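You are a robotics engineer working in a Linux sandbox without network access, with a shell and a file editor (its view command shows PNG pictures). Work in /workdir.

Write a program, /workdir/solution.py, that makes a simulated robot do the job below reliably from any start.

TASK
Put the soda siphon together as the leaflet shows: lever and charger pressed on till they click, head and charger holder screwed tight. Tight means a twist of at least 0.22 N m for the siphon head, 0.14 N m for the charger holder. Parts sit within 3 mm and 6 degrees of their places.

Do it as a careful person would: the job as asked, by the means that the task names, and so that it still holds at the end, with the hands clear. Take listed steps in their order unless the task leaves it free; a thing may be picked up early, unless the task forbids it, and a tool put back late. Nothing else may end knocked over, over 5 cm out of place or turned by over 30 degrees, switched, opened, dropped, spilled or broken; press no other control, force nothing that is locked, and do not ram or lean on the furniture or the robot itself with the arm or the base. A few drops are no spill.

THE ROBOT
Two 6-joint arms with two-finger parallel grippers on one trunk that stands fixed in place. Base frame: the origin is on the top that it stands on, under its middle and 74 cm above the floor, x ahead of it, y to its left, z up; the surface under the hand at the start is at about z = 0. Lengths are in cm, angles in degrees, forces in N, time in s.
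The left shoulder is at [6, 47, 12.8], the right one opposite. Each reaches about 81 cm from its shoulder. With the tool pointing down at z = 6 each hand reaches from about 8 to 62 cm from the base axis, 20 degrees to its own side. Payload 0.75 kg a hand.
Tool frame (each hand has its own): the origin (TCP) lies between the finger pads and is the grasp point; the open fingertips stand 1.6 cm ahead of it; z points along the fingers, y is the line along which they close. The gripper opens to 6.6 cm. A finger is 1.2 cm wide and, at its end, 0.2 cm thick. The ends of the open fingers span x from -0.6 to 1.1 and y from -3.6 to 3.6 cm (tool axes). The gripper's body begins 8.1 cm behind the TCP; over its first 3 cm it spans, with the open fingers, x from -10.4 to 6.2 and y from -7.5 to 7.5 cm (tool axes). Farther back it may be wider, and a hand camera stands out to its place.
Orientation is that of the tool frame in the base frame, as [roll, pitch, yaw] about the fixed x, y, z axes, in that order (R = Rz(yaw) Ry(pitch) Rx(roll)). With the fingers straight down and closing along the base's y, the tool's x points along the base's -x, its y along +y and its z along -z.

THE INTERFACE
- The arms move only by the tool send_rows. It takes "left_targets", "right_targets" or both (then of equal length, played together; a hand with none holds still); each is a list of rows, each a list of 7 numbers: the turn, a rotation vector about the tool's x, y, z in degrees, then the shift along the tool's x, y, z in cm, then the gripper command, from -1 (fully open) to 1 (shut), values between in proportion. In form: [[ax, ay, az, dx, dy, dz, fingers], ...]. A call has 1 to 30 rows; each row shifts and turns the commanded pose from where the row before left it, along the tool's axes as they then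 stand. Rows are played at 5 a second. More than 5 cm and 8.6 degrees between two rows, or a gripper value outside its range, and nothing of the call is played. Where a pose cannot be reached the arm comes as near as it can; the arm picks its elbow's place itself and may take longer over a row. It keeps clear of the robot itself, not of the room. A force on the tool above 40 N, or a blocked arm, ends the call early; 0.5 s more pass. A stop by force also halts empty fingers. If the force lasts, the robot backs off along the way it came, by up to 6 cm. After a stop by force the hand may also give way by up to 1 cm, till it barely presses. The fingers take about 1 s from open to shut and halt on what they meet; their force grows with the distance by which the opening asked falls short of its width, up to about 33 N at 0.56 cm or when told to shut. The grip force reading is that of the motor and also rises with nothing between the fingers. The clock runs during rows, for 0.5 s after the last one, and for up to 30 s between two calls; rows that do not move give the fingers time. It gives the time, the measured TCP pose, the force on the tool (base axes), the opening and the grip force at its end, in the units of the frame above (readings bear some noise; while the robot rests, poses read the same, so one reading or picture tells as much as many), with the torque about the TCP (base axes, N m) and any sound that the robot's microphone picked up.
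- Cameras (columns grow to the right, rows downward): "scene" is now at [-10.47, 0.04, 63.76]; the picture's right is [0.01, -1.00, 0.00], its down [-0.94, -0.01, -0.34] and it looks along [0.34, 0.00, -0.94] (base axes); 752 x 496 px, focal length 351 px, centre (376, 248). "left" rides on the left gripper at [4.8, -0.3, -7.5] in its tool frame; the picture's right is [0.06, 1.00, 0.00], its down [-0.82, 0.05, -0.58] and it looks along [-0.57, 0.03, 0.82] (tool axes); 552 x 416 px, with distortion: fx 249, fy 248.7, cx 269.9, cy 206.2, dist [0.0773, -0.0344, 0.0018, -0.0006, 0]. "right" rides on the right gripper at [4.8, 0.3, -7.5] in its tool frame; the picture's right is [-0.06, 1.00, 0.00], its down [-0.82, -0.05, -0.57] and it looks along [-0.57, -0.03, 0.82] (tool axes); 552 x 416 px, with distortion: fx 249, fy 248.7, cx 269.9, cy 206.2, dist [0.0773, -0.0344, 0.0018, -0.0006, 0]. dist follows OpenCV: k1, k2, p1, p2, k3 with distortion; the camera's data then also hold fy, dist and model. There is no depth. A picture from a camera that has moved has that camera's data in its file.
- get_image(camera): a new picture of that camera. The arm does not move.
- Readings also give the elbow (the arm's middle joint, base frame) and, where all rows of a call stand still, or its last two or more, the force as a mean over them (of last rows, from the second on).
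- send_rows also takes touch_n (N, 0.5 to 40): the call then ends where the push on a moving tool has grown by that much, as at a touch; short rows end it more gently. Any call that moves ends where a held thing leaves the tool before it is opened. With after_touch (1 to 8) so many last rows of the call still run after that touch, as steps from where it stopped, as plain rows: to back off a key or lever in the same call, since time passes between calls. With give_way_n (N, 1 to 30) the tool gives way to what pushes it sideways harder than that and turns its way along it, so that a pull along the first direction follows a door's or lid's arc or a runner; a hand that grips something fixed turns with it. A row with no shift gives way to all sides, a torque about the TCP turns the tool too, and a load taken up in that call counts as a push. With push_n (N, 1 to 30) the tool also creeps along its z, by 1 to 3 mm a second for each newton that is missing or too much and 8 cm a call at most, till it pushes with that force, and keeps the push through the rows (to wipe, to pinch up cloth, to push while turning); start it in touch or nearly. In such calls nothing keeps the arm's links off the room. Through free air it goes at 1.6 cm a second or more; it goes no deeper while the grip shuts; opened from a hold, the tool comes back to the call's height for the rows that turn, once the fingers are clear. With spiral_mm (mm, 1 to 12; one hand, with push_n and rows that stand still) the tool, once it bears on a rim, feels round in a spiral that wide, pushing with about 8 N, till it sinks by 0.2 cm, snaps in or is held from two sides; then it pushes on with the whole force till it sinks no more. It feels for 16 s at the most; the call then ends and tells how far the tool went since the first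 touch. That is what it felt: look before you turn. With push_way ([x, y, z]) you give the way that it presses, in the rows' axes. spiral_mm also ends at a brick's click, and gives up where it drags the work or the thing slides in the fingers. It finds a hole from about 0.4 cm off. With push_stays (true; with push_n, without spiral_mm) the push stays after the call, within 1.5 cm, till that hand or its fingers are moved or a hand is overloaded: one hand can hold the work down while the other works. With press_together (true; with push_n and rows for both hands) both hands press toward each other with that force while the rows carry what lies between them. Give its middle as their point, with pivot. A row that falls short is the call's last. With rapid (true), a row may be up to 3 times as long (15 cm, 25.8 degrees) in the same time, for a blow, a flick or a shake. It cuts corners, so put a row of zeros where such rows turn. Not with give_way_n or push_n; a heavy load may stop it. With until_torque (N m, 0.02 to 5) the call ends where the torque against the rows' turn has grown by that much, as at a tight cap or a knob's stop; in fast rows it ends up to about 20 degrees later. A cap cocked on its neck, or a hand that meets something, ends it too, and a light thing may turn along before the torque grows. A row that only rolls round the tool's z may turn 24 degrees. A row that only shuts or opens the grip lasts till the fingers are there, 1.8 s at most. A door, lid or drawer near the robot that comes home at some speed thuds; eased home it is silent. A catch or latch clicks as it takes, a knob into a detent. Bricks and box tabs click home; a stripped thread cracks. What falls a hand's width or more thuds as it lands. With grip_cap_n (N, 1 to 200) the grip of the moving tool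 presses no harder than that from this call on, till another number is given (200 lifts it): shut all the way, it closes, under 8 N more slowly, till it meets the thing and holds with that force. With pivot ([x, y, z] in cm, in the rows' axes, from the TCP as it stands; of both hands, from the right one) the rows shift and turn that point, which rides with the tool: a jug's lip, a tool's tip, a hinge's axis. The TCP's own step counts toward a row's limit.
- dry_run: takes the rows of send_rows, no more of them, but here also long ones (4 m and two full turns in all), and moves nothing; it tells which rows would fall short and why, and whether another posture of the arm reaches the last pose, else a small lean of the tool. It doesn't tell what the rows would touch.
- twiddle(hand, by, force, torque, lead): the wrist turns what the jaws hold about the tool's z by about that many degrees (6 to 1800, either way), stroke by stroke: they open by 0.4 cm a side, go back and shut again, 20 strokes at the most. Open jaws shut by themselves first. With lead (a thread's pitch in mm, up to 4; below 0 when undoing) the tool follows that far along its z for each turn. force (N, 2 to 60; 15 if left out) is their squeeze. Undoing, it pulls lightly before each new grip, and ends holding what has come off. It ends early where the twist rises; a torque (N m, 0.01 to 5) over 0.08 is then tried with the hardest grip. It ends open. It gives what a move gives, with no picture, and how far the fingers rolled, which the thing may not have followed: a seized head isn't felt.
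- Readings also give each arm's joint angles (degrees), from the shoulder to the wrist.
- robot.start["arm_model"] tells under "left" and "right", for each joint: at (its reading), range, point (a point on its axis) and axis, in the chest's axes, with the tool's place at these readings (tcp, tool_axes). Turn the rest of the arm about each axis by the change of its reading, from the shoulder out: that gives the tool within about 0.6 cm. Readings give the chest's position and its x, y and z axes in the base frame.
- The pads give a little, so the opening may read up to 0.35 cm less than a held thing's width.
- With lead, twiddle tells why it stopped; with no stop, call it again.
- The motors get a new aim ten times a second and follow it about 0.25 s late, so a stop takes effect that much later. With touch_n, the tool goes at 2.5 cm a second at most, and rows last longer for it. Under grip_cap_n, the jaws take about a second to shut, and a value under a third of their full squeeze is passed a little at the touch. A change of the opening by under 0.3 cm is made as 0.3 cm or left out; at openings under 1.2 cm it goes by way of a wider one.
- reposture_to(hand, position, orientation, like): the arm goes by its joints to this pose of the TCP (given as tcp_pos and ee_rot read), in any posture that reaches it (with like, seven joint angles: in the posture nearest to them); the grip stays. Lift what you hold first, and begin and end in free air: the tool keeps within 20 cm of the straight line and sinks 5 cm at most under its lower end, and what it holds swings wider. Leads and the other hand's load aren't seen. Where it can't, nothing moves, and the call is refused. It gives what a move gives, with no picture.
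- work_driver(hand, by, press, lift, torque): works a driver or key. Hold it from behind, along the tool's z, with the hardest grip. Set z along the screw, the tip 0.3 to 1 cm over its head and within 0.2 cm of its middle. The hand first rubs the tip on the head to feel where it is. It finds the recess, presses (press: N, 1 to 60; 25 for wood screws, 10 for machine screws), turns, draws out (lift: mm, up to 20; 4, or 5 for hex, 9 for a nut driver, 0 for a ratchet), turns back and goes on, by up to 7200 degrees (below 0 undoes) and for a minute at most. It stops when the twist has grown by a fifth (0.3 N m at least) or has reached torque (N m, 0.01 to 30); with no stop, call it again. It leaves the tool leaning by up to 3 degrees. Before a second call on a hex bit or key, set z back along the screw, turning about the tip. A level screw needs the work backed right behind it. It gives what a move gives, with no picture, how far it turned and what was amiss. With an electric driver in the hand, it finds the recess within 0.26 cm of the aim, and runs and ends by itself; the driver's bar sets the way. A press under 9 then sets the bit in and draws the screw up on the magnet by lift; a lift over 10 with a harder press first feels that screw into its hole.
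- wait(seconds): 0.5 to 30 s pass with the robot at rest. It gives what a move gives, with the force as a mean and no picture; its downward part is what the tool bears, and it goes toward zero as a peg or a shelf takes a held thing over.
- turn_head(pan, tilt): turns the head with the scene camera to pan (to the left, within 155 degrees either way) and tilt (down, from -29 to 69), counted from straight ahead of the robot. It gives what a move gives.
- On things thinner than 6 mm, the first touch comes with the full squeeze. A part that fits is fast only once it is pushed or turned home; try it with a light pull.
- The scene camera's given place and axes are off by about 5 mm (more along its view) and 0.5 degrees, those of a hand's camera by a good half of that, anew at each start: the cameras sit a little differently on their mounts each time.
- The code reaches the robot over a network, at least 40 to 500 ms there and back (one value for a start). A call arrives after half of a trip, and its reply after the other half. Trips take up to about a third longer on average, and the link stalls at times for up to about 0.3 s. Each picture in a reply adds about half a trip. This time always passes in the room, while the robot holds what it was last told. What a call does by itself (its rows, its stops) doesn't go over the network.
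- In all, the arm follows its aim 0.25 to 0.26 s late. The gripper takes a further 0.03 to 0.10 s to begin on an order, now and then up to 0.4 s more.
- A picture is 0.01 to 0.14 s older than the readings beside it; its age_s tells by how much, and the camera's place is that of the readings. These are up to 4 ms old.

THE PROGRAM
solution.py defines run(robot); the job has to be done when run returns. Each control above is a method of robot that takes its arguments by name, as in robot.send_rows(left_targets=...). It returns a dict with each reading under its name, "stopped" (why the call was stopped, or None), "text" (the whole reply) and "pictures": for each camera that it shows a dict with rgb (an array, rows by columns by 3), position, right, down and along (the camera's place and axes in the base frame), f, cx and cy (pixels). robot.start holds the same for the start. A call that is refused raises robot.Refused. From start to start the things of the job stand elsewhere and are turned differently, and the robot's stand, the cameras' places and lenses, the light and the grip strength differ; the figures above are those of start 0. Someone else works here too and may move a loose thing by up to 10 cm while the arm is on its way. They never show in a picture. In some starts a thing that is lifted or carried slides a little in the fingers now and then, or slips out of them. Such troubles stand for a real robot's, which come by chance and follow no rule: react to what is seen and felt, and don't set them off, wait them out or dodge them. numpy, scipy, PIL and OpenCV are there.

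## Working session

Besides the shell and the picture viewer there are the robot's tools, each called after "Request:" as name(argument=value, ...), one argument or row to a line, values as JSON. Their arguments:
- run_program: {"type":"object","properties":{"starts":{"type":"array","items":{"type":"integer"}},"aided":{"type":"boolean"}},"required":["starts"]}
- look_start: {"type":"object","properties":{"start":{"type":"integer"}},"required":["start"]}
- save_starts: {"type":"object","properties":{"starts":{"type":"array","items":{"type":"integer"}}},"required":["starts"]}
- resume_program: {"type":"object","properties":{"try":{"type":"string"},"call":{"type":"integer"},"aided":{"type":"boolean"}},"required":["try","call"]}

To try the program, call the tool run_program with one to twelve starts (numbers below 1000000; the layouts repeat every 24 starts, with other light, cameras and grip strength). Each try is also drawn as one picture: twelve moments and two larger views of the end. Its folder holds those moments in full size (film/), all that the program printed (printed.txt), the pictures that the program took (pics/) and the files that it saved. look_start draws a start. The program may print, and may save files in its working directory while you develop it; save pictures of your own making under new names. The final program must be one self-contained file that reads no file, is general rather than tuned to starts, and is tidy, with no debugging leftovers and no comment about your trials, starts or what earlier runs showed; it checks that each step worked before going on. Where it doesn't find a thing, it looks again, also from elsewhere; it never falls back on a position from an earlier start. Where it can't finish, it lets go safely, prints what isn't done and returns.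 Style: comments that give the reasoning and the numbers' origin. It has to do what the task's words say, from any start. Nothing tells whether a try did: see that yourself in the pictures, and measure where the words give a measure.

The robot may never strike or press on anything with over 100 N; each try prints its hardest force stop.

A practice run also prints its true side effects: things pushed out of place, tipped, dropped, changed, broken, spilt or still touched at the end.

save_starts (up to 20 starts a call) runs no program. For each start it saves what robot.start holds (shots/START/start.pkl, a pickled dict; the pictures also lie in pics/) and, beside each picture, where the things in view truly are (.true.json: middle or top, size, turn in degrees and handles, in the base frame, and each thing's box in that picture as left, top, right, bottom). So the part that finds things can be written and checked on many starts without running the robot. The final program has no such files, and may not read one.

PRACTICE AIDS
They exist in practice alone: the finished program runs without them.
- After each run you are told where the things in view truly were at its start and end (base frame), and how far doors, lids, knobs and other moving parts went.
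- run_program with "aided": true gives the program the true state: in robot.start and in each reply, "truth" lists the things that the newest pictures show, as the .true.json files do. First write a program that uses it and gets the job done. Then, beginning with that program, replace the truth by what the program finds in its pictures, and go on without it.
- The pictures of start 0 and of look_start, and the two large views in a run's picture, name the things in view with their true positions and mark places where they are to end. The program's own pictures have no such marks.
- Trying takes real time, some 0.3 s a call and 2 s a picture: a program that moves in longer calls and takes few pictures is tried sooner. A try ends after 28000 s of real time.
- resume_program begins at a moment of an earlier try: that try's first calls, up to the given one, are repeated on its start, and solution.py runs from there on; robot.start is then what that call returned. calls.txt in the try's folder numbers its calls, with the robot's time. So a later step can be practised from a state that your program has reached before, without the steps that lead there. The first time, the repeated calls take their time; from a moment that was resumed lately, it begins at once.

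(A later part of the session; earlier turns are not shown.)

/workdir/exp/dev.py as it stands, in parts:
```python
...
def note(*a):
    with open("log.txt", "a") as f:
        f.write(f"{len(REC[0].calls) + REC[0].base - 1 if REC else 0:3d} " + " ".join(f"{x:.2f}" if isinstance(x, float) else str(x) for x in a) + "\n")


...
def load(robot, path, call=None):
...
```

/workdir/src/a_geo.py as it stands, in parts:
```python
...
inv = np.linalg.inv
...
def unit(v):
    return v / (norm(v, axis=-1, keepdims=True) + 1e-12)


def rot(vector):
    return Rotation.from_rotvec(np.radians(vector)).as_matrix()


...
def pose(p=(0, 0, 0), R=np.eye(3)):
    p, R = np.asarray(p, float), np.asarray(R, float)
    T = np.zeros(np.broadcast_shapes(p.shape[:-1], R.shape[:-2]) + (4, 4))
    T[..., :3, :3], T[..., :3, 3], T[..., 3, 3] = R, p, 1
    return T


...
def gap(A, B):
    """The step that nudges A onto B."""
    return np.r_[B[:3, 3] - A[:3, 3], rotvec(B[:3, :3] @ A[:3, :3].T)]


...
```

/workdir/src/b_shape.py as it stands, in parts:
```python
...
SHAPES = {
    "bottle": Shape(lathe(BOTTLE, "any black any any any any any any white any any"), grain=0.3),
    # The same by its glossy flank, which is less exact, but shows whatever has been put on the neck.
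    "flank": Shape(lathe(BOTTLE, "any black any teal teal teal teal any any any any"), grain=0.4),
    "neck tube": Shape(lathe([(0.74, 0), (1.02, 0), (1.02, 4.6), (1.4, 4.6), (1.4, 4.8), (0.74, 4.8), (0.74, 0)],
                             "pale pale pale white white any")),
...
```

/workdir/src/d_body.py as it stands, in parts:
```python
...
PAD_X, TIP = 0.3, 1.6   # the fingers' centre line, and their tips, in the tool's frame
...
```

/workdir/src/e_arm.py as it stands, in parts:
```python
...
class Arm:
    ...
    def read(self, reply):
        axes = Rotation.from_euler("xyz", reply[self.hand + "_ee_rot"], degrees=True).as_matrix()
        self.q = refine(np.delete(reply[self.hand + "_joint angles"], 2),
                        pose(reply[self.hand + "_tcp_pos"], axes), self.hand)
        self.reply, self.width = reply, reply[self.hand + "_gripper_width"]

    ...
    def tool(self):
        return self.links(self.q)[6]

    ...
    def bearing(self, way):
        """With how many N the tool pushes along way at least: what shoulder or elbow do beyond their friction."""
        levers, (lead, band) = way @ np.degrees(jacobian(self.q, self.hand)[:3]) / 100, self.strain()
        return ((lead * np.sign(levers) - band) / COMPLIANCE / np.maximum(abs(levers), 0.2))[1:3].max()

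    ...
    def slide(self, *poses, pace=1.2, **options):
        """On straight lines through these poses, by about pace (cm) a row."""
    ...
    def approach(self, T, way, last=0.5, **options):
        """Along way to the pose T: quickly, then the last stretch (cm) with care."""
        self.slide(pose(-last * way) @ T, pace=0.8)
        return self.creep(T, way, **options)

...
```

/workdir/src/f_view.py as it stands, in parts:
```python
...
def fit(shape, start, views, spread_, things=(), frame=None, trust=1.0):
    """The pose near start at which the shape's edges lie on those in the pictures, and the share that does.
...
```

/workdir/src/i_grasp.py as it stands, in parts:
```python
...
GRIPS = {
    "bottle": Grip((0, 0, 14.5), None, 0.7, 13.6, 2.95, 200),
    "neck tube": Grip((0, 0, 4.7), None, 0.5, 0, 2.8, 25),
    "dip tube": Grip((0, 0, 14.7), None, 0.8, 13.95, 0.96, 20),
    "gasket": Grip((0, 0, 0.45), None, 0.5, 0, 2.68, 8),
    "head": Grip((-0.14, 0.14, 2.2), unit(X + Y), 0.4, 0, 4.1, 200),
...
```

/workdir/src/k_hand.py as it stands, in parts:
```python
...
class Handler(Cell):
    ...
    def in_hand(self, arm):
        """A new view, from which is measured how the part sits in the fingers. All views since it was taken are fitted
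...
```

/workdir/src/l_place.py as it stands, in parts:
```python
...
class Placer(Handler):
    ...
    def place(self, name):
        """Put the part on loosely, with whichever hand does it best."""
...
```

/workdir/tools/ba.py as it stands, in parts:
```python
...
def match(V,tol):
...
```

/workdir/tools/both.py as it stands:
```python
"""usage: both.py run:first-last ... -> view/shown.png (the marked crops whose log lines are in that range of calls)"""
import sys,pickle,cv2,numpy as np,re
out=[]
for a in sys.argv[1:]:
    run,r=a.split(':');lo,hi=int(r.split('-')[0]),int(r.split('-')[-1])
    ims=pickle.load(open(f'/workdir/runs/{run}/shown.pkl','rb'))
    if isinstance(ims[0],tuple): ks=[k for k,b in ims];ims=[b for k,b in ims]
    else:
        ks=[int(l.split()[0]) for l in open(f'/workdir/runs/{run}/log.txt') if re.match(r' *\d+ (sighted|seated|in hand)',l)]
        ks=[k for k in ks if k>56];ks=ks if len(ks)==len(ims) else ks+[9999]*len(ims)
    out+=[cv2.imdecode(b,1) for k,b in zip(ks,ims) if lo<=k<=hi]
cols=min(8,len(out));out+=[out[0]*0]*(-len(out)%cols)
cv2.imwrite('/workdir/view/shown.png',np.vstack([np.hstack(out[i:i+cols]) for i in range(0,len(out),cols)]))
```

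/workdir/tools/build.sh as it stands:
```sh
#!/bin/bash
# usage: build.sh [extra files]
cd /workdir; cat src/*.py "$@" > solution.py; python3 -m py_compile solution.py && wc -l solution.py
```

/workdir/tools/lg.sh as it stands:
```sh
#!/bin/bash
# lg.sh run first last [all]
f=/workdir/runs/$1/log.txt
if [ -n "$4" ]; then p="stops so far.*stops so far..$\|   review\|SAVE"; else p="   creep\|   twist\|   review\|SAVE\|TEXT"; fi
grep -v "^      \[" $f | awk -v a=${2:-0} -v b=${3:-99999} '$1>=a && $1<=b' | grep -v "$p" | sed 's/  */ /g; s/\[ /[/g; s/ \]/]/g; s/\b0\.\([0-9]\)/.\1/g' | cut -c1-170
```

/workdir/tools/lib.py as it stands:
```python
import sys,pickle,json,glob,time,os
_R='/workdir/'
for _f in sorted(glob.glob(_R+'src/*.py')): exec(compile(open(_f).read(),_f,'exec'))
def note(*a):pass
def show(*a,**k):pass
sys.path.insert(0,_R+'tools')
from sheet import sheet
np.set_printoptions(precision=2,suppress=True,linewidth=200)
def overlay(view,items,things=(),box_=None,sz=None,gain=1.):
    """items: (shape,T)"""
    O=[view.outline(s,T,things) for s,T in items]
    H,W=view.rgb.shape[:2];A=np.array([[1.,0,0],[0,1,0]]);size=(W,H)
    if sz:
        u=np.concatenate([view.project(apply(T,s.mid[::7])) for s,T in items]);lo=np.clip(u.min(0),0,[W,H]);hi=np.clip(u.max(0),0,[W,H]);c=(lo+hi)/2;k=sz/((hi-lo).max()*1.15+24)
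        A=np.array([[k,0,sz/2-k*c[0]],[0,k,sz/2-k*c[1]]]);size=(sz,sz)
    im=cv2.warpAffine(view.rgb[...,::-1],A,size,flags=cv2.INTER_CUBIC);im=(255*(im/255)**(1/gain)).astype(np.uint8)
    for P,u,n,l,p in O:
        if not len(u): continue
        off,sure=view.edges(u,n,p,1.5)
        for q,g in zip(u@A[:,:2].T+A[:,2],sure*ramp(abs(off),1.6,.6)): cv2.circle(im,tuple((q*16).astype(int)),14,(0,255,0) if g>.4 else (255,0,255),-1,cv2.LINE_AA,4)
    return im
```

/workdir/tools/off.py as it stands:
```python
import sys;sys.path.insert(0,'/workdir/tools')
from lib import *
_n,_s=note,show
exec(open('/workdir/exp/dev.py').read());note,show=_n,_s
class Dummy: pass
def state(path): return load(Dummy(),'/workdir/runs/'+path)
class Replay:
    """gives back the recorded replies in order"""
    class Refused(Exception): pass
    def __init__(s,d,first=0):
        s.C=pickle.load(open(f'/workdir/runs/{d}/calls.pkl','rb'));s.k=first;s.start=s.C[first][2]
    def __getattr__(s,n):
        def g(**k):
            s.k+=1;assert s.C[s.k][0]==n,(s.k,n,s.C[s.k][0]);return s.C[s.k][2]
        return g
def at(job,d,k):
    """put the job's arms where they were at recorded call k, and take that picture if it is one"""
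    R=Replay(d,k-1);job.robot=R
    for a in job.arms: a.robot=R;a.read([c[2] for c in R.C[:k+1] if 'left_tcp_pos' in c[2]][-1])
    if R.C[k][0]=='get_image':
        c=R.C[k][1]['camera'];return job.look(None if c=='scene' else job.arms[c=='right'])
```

```bash
cd /workdir && tools/lg.sh 043_start138 96 131 all | cut -c1-100; echo; tools/lg.sh 043_start133 76 120 all | cut -c1-100; python3 tools/both.py 043_start138:86-96 043_start138:152-175 043_start137:66-76 043_start137:131-145
```

```text
 98 creep [.06 .03 -1.23] .00 [.06 -.02 -.22] -1.40
 99 creep [-.02 -.02 -1.15] .09 [-.14 .04 -.23] -1.41
100 creep [-.02 .01 -.98] .09 [-.13 0. -.17] -1.81
101 creep [-.03 -.06 -.81] .09 [-.31 .04 -.14] -1.16
102 creep [-.03 -.03 -.8] .25 [-.66 .07 -.09] .12
103 creep [-.04 -.01 -.8] .42 [-.93 .09 -.05] .91
104 creep [-.05 -.04 -.8] .59 [-1.19 .13 -.06] 1.65
105 creep [-.05 -.05 -.81] .77 [-1.66 .13 0.] 2.90
106 creep [-.05 -.04 -.84] .97 [-1.94 .15 .04] 3.38
107 creep [-.06 -.03 -.85] 1.15 [-2.24 .17 .07] 4.39
107 lowered neck tube [0. 0.] 4.25 [.03 -.06] [2.24 -.17 -.07]
110 creep [.02 -.03 -1.39] .13 [.02 .15 -.12] -.02
111 creep [.03 -.01 -.95] .00 [.14 .14 -.09] -.11
112 creep [-.02 -.15 -.8] .02 [-.15 .16 -.03] 2.38
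113 creep [-.06 -.31 -.78] .16 [-.72 .24 .04] 7.21
113 lowered neck tube [-.06 .02] 4.18 [.25 -.04] [.72 -.24 -.04]
116 creep [.03 .02 -1.32] .00 [.14 .07 -.18] .07
117 creep [-.01 -.05 -1.18] .03 [.06 .06 -.14] -.05
118 creep [-.04 -.18 -.95] .00 [-.22 .03 -.07] 3.13
119 creep [-.06 -.33 -.91] .13 [-.85 .06 .03] 7.80
119 lowered neck tube [-.06 .02] 4.31 [.27 -.04] [.85 -.06 -.03]
122 creep [.04 -.01 -1.41] .00 [.05 -.04 .13] -.25
123 creep [.03 0. -1.] .00 [.19 -.05 .17] -.60
124 creep [.02 -.22 -.96] .13 [-.34 -.02 .2] 3.56
125 creep [-.01 -.3 -.95] .29 [-.9 .02 .34] 7.36
125 lowered neck tube [-.06 .02] 4.35 [.24 .01] [.9 -.02 -.34]
128 creep [.01 .01 -1.4] .00 [.2 -.06 .14] -.67
129 creep [0. -.01 -1.08] .00 [.21 -.06 .17] -.63
130 creep [-.05 -.16 -.93] .02 [-.13 -.03 .24] 2.32
131 creep [-.07 -.19 -.92] .18 [-.56 -.01 .33] 5.81
131 lowered neck tube [-.06 .02] 4.32 [.13 -.05] [.56 .01 -.33]

 78 creep [.04 -.08 -1.46] .00 [.09 .14 -.14] -.63
 79 creep [.03 -.04 -1.33] .04 [.18 .14 -.13] -.62
 80 creep [.01 -0. -1.2] .08 [.26 .23 -.11] -2.25
 81 creep [.02 .05 -1.01] .06 [.4 .23 -.08] -1.02
 82 creep [.03 .06 -.82] .04 [.47 .23 -.05] .56
 83 creep [.03 .05 -.8] .19 [1.01 .29 -.03] 3.09
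 84 creep [.01 .01 -.82] .38 [1.31 .34 .04] 4.01
 84 lowered neck tube [0. 0.] 4.22 [.01 .02] [-1.31 -.34 -.04]
 87 creep [-.02 -.02 -1.59] .02 [.02 -.01 -.12] -.72
 88 creep [-.03 .04 -1.54] .14 [.26 .01 -.12] -1.08
 89 creep [-.02 -.05 -1.08] .00 [.02 -.02 -.09] -.94
 90 creep [-.02 -.03 -1.03] .12 [.29 .02 -.07] .80
 91 creep [-.03 .01 -1.03] .29 [.51 .05 -.06] 2.16
 92 creep [-.01 .01 -1.02] .46 [.88 .01 -.05] 3.22
 93 creep [-.03 .02 -1.03] .63 [1.25 .05 -.05] 4.63
 93 lowered neck tube [-.06 -.04] 4.43 [-.1 -.03] [-1.25 -.05 .05]
 96 creep [-.08 -.06 -1.31] .00 [-.29 -.15 .13] -.36
 97 creep [.04 .02 -1.21] .07 [-.16 -.11 .19] -.48
 98 creep [.06 .03 -.84] .00 [-.15 -.16 .22] .42
 99 creep [.04 .03 -.81] .14 [-.03 -.12 .22] 6.15
 99 lowered neck tube [.06 -.04] 4.21 [.09 0.] [.03 .12 -.22]
102 creep [-.09 .02 -1.45] .00 [-.05 .1 -.24] -.26
103 creep [-.01 -.01 -.99] .00 [-.17 .01 -.17] .10
104 creep [-.01 0. -.99] .17 [-.14 .08 -.21] 3.83
105 creep [-0. .01 -1.] .35 [.25 .13 -.18] 5.74
105 lowered neck tube [.02 -.08] 4.40 [.01 -.07] [-.25 -.13 .18]
108 creep [-0. -.06 -1.56] .00 [.11 -.09 .07] -.57
109 creep [-.01 .01 -1.55] .17 [.29 -.1 .06] -2.07
110 creep [-.03 .04 -1.24] .02 [.37 -.08 .08] -.92
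111 creep [-.05 .03 -1.01] .00 [.34 -.09 .07] -.50
112 creep [-.05 .03 -1.01] .16 [.76 -.04 .06] 2.13
113 creep [-.04 .02 -1.02] .35 [1.19 .03 .09] 3.96
114 creep [-.04 .02 -1.02] .52 [1.64 .06 .11] 5.78
114 lowered neck tube [-.1 .08] 4.42 [-.14 .09] [-1.64 -.06 -.11]
117 creep [.01 .02 -1.37] .00 [-.33 -.22 -.09] .17
118 creep [.03 .01 -1.08] .00 [-.4 -.23 -.05] -.08
119 creep [.02 -.01 -.79] .00 [-.44 -.23 .02] 3.46
120 creep [0. .19 -.71] .09 [-0. -.18 .14] 9.12
120 lowered neck tube [.2 -0.] 4.11 [.15 .19] [0. .18 -.14]
```

View /workdir/view/shown.png

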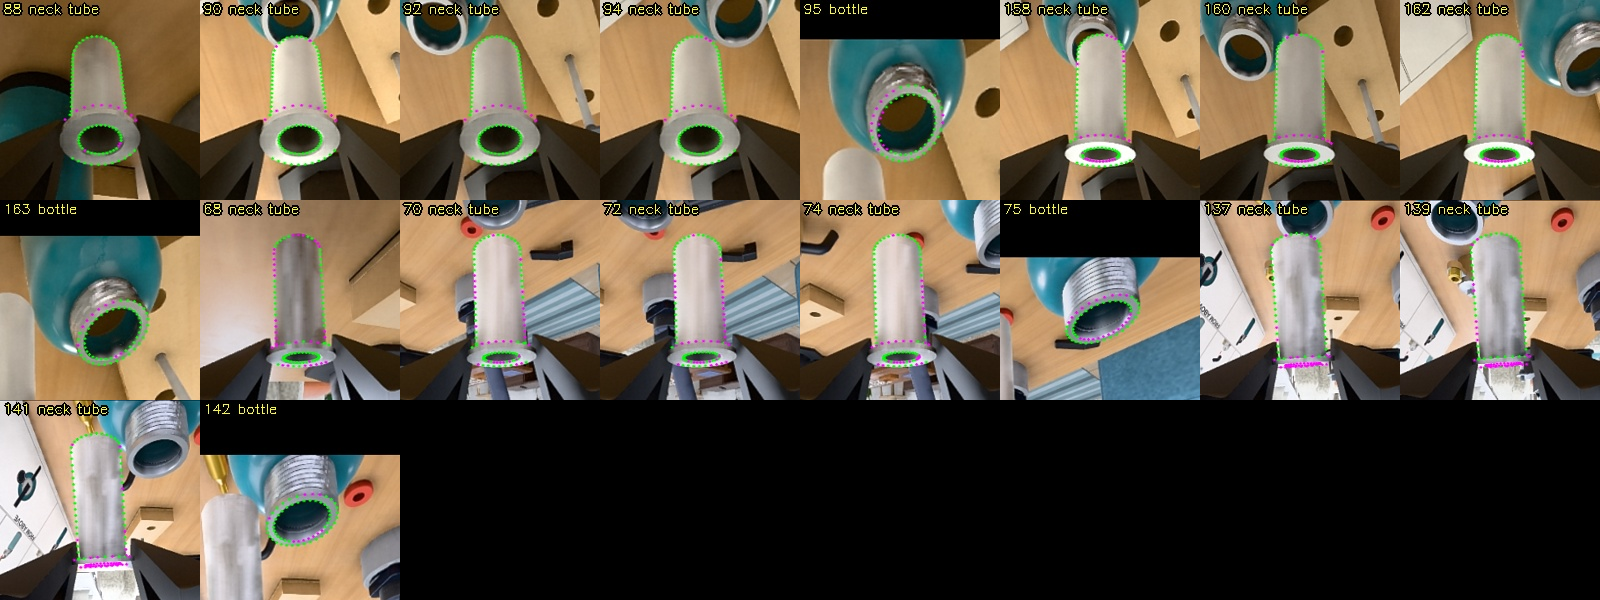

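```bash
cd /workdir && python3 - <<'EOF'
import glob,re,numpy as np
for f in sorted(glob.glob('/workdir/runs/04*_start*/log.txt')):
    seq=[];L=open(f).read().split('\n')
    for i,l in enumerate(L):
        m=re.match(r' *(\d+) +creep \[(.*?)\] (\S+) \[(.*?)\] (\S+)',l)
        if m: v=np.array(m.group(2).split(),float);seq.append(f'{3.4-v[2]:.2f}/{float(m.group(5)):.0f}'+(f'({v[0]:.2f},{v[1]:.2f})' if np.hypot(*v[:2])>.13 else ''))
        elif 'lowered neck' in l:
            nxt=[x for x in L[i+1:i+2] if 'in hand' in x]
            sw=re.findall(r'\[(.*?)\]',nxt[0])[1].split() if nxt else None
            print(f.split('/')[3][:3],f.split('/')[3][9:].rjust(3),' '.join(seq[1:]).replace('-0.','-.').replace('0.','.').replace('/-0','/0'),'| swing',sw and (sw[0],sw[1],sw[4]));break
        elif 'TEXT' not in l: seq=[]
EOF
```

```text
041  16 4.50/0 4.35/0 4.14/5 3.74/3 3.55/0 3.54/-1 3.30/0 | swing ('-0.4', '0.03', '-4.31')
041  17 4.59/0 4.30/0 4.18/5 3.81/1 3.64/1 3.38/0 | swing ('-0.43', '-0.1', '-4.47')
041  19 4.50/0 4.25/0 3.99/1 3.81/1 3.51/1 3.39/1 | swing ('0.31', '0.06', '2.86')
041  20 4.60/0 4.30/1 4.18/0 3.92/0 3.60/0 3.26/0 | swing ('0.12', '0.01', '0.56')
041  22 4.85/1 4.60/0 4.34/0 4.11/0 3.82/0 3.66/1 3.41/0 | swing ('0.62', '0.17', '5.28')
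041  23 4.65/0 4.52/0 3.93/0 3.60/0 3.45/0 | swing ('0.25', '-0.04', '1.89')
041  42 4.78/0 4.46/0 4.27/0 4.05/0 3.78/0 3.56/0 3.42/0 | swing ('0.61', '0.16', '5.15')
041  45 4.61/0 4.39/1 4.23/3 3.68/3 3.59/1 3.50/1 3.36/1 | swing ('-0.09', '0.01', '-2.29')
041  59 4.48/0 4.41/1 4.17/4 4.03/8(.02,.16) | swing None
041  61 4.45/0 4.21/4 3.71/1(.06,-.13) 3.69/-1 3.60/0 3.32/0 | swing ('-0.01', '-0.04', '-0.39')
042 120 4.63/1 4.32/1 4.14/6 3.96/14(.02,.19) 3.45/1 | swing ('0.65', '-0.07', '5.66')
042 121 4.81/-1 4.48/-1 4.20/-1 4.04/-1 3.74/0 3.47/0 3.47/-3 3.47/-2 3.47/-2 | swing ('0.16', '0.02', '1.27')
042 122 4.74/-1 4.45/-1 4.23/0 3.94/0 3.85/0 3.56/-1 3.44/-1 | swing ('0.28', '-0.09', '2.34')
042 123 4.57/0 4.36/1 4.21/10(-.05,.14) 4.05/13(-.03,.15) 3.43/0 | swing ('-0.03', '-0.11', '-0.')
042 124 4.64/-1 4.42/-1 4.24/-1 4.13/0 4.01/-1 3.78/0 3.42/0 | swing ('-0.1', '-0.01', '-1.32')
042 125 4.70/-2 4.49/-2 4.20/-3 3.99/0 4.01/-3 3.87/-1 3.60/-2 3.36/-1 | swing ('0.66', '0.11', '6.46')
042 126 5.06/-2 4.82/-2 4.48/-2 4.24/-2(-.13,.02) 3.88/-2 3.64/-2 3.37/-2 | swing ('0.96', '-0.04', '9.33')
042 127 4.42/0 4.28/1 4.25/9(.07,.18) | swing None
042 128 4.46/-1 4.36/0 4.24/5 4.22/10(.08,.22) | swing None
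042 129 4.54/0 4.19/0 4.03/0 3.80/0 3.58/0 3.38/0 | swing ('0.14', '-0.01', '0.79')
043 130 4.82/0 4.56/0 4.22/0 4.18/1 3.98/0 3.71/1 3.46/0 | swing ('0.11', '0.04', '0.63')
043 131 4.62/1 4.29/4 4.28/10 | swing None
043 132 4.56/-1 4.15/0 4.07/0 3.84/0 3.39/0 | swing ('-0.57', '0.1', '-7.69')
043 133 4.73/-1 4.60/-2 4.41/-1 4.22/1 4.20/3 4.22/4 | swing None
043 134 4.62/0 4.41/0 4.30/0 3.97/0 3.85/0 3.45/0 | swing ('0.18', '0.04', '1.04')
043 136 4.74/0 4.37/0 4.19/5 4.20/12(-.04,.14) | swing None
043 137 4.57/0 4.35/1 4.34/6 | swing None
043 138 4.55/-1 4.38/-2 4.21/-1 4.20/0 4.20/1 4.20/2 4.21/3 4.24/3 4.25/4 | swing None
043 139 4.73/-1 4.43/-1 4.29/2 4.27/5 4.27/7 | swing None
```

```bash
cd /workdir && grep "SAVE" runs/043_start130/log.txt | head -3; grep "take neck" runs/043_start130/log.txt; cat exp/m8.py; cat > exp/m9.py <<'EOF'


def main(robot):
    job = load(robot, "/workdir/runs/043_start130/state_11_0.pkl")

    def insert(arm, name, goal):
        side = unit(arm.tool[:3, 1] * (1, 1, 0)); axes = np.array([np.cross(side, Z), side])
        for a, b in [(0, y) for y in (0, .08, .16, .24, .32, .42, .55, .7, -.08, -.16, -.24, -.32, -.42, -.55, -.7)] + [(x, 0) for x in (.1, .2, .3, .45, -.1, -.2, -.3, -.45)]:
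            shift = np.array([a, b]) @ axes
            arm.slide(pose(5.9 * Z + shift) @ goal @ inv(arm.load[1]))
            arm.approach(pose(3.7 * Z + shift) @ goal @ inv(arm.load[1]), -Z, 1.3, point=arm.load[1][:3, 3], step=0.15, force=1.0)
            off = (arm.tool @ arm.load[1] - goal)[:3, 3]
            note("MAP", a, b, axes @ off, off[2], arm.bearing(-Z))
            if b in (.7, -.7) or a in (.45, -.45):
                arm.slide(pose(7.1 * Z) @ goal @ inv(arm.load[1]), free=True)
                job.in_hand(arm)
        raise SystemError
    job.insert = insert
    job.place("neck tube")
EOF
tools/build.sh exp/dev.py exp/m9.py
```

```text
 55 SAVE 11_0
117 SAVE 10_0
156 SAVE 9_0
 77 take neck tube 2.30 left [ 81.19  -7.69 121.07  -0.59  66.4   49.  ] [-0.  0. -1.] (0, 0, 4.7)


def yaws(job):
    t = job.robot.get_image(camera="right").get("truth", [])
    t = t.get("things", t) if isinstance(t, dict) else t
    return [(o["name"][-4:], o.get("yaw"), o.get("tilt")) for o in t if o["name"][-4:] in ("head", "ttle")]


def main(robot):
    job = load(robot, "/workdir/runs/017_start5/state_tight.pkl", 321)
    left, arm = job.arms
    left.opening = arm.opening = 0
    def go(d, look=False):
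        arm.play([arm.aim + [0, 0, 0, 0, 0, d]])
        note(f"aim {arm.aim[5]:.1f} q6 {arm.q[5]:.2f}", arm.reply["right_torque"][2], "left", left.reply["left_torque"][2], yaws(job) if look else "")
        return arm.reply["right_torque"][2]
    def tighten(tag):
        note(tag, yaws(job))
        for k in range(14):
            if go(1.5) > 0.52:
                break
        go(-1.8, True)
    go(6)
    tighten("first")
    robot.wait(seconds=30); robot.wait(seconds=30)
    tighten("after a minute")
    arm.push(0 * Z); arm.grip(5.3); robot.wait(seconds=10); arm.grip(0)
    tighten("after letting go")
    left.grip(OPEN); robot.wait(seconds=5); left.grip(0)
    tighten("after left let go")
    left.grip(OPEN)
    T = arm.tool
    arm.slide(pose(2 * Z) @ T); robot.wait(seconds=10); arm.approach(pose(-0.2 * Z) @ T, -Z)
    left.grip(0)
    tighten("after lifting")
2310 solution.py
```

Request:
resume_program(
  try="043_start130",
  call=55,
)

```text
start 130: the program ran to its end; ended at 630 s after 278 calls; force stops 0; side effects: siphon neck is still touched; picture: runs/044_start130/film.png
truly, at the start (base frame, cm): soda siphon bottle middle [18.1, -19.1, 7.7], turned -172.0 degrees; neck tube middle [10.3, 18.0, 2.4], turned 128.0 degrees; dip tube middle [23.7, 20.0, 8.2], turned -79.0 degrees; gasket middle [29.5, 36.7, 0.4], turned 53.0 degrees; siphon head middle [22.8, 3.3, 2.8], turned -90.0 degrees; siphon lever middle [7.6, 7.6, 0.9], turned 151.0 degrees; soda charger middle [9.3, 25.2, 0.9], turned 73.0 degrees; charger holder middle [12.5, -6.5, 1.4], turned 169.0 degrees; leaflet middle [42.5, 8.2, 13.3], turned -87.0 degrees; drying block middle [23.7, 20.0, 1.5], turned -79.0 degrees; leaflet middle [65.1, 6.0, 13.3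], turned 90.0 degrees
truly, at the end (base frame, cm): soda siphon bottle middle [14.6, 7.2, 7.7], turned -157.0 degrees; neck tube middle [14.6, 7.2, 20.4], turned 114.0 degrees; dip tube middle [23.7, 20.0, 8.2], turned -79.0 degrees; gasket middle [29.5, 36.7, 0.4], turned 53.0 degrees; siphon head middle [22.8, 3.3, 2.8], turned -90.0 degrees; siphon lever middle [7.6, 7.6, 0.9], turned 151.0 degrees; soda charger middle [9.3, 25.2, 0.9], turned 73.0 degrees; charger holder middle [12.5, -6.5, 1.4], turned 169.0 degrees; drying block middle [23.7, 20.0, 1.5], turned -79.0 degrees; leaflet middle [42.5, 8.2, 13.3], turned -87.0 degrees
Traceback (most recent call last):
  File "solution.py", line 2286, in run
    main(robot)
    ~~~~^^^^^^^
  File "solution.py", line 2310, in main
    job.place("neck tube")
    ~~~~~~~~~^^^^^^^^^^^^^
  File "solution.py", line 1988, in place
    self.insert(arm, name, goal)
    ~~~~~~~~~~~^^^^^^^^^^^^^^^^^
  File "solution.py", line 2308, in insert
    raise SystemError
SystemError
```

```bash
cd /workdir && grep "MAP\|in hand neck" runs/044_start130/log.txt | sed 's/  */ /g; s/\[ /[/g; s/\b0\.\([0-9]\)/.\1/g' | cut -c1-130
```

```text
 88 in hand neck tube .39 .40 .38 [-.14 .01 -.14 .56 -.87 .01] [.05 -.03 -.1 .47 -.23 0. ]
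 90 in hand neck tube .57 .65 .67 [.04 -.05 .02 .47 .18 -.01] [.01 -.03 -.03 .29 -.14 .02]
 92 in hand neck tube .61 .65 .66 [-.01 .01 -0. -.13 -.18 -0. ] [-0. -.01 -.03 -.01 -.29 -.03]
 94 in hand neck tube .64 .72 .73 [-0. -0. 0. .05 -.03 -0. ] [-0. -.02 -.01 .26 -.11 .03]
109 MAP 0 0 [.05 .03] 3.71 .55
121 MAP 0 .08 [-.03 .09] 3.64 .45
133 MAP 0 .16 [.01 .18] 4.16 4.96
141 MAP 0 .24 [-.04 .17] 4.14 9.30
153 MAP 0 .32 [.01 .2 ] 4.17 6.31
161 MAP 0 .42 [.12 .35] 4.35 6.01
171 MAP 0 .55 [.08 .51] 4.36 5.31
181 MAP 0 .70 [.01 .68] 4.34 2.95
183 in hand neck tube .62 .56 .69 [-.01 .02 .01 -.25 .02 -0. ] [-.03 .08 -.08 -.94 -.35 -.01]
196 MAP 0 -.08 [0. -.02] 3.75 .39
205 MAP 0 -.16 [-0. -.14] 3.76 .67
217 MAP 0 -.24 [-.01 -.24] 3.74 .86
227 MAP 0 -.32 [-.01 -.3 ] 4.14 4.03
234 MAP 0 -.42 [.03 -.47] 4.34 3.51
241 MAP 0 -.55 [-.02 -.55] 4.36 4.05
249 MAP 0 -.70 [-.03 -.67] 4.34 3.22
251 in hand neck tube .59 .65 .70 [-.04 .04 0. -.45 -.25 -.01] [-.02 .02 -.08 -.23 -.38 -.01]
264 MAP .10 0 [.13 .03] 3.68 .48
273 MAP .20 0 [.23 -.06] 4.09 9.81
283 MAP .30 0 [.31 -.01] 4.42 3.64
289 MAP .45 0 [.47 -.04] 4.45 10.97
291 in hand neck tube .53 .34 .71 [-.01 .02 -0. -.23 -.07 -0. ] [-.16 .1 .05 -1.14 -3.15 -.08]
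300 MAP -.10 0 [-.08 .03] 3.66 .86
311 MAP -.20 0 [-.18 .01] 4.23 3.82
323 MAP -.30 0 [-.22 .02] 4.21 4.97
331 MAP -.45 0 [-.45 0. ] 4.43 4.92
333 in hand neck tube .64 .62 .60 [-.05 .01 -.01 -.08 -.6 -0. ] [-.04 -0. -.04 .07 -.52 .02]
```

```bash
cd /workdir && export OMP_NUM_THREADS=1 OPENBLAS_NUM_THREADS=1 && cat > tools/t_tilt.py <<'EOF'
import sys;sys.path.insert(0,'/workdir/tools')
from off import *
ims=[]
for d,k in (('043_start133',68),('042_start128',92),('043_start138',88),('043_start131',93)):
    job=state(f'{d}/state_11_0.pkl');v=at(job,d,k);g=GRIPS['neck tube']
    L=open(f'/workdir/runs/{d}/log.txt').read()
    z=np.array(re.findall(r'take neck tube.*\] \[(.*?)\]',L)[0].split(),float);a=np.degrees(np.arctan2(-z[0],-z[2]))
    fr=v.tool@pose((PAD_X,0,TIP-g.depth));T0=fr@pose(R=rot(180*Y)@rot(a*Y))@pose(-4.7*Z)
    T1,s1=fit(SHAPES['neck tube'],T0,[v],(.15,.1,.15,.01,1.5,.01),(),fr)
    T2,s2=fit(SHAPES['neck tube'],T0,[v],(.15,.1,.15,2,1.5,2),(),fr)
    print(d,v.arm.hand,v.arm.width,s1,gap(inv(fr)@T0,inv(fr)@T1),s2,gap(inv(fr)@T0,inv(fr)@T2))
    ims+=[overlay(v,[(SHAPES['neck tube'],T)],sz=400) for T in (T1,T2)]
cv2.imwrite('/workdir/view/p.png',np.vstack([np.hstack(ims[::2]),np.hstack(ims[1::2])]))
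EOF
python3 tools/t_tilt.py
```

```text
043_start133 left 2.66 0.6339268771047946 [-0.29  0.03 -0.22 -0.   -2.51 -0.  ] 0.8152718816800065 [-0.11  0.24 -0.31 -2.58 -0.74  0.18]
042_start128 left 2.62 0.6329984145110485 [-0.33 -0.06 -0.1   0.   -1.63  0.  ] 0.7922880639442681 [-0.23 -0.2  -0.15  1.8  -0.83 -0.26]
043_start138 right 2.64 0.5779880804544657 [-0.08 -0.1  -0.03  0.   -1.68 -0.  ] 0.7475884696395388 [-0.07 -0.15 -0.07  1.31 -2.24 -0.46]
043_start131 left 2.55 0.8242605603634318 [-0.08 -0.06 -0.21  0.   -0.96  0.  ] 0.8231748797805778 [-0.08 -0.06 -0.21  0.05 -0.92 -0.04]
```

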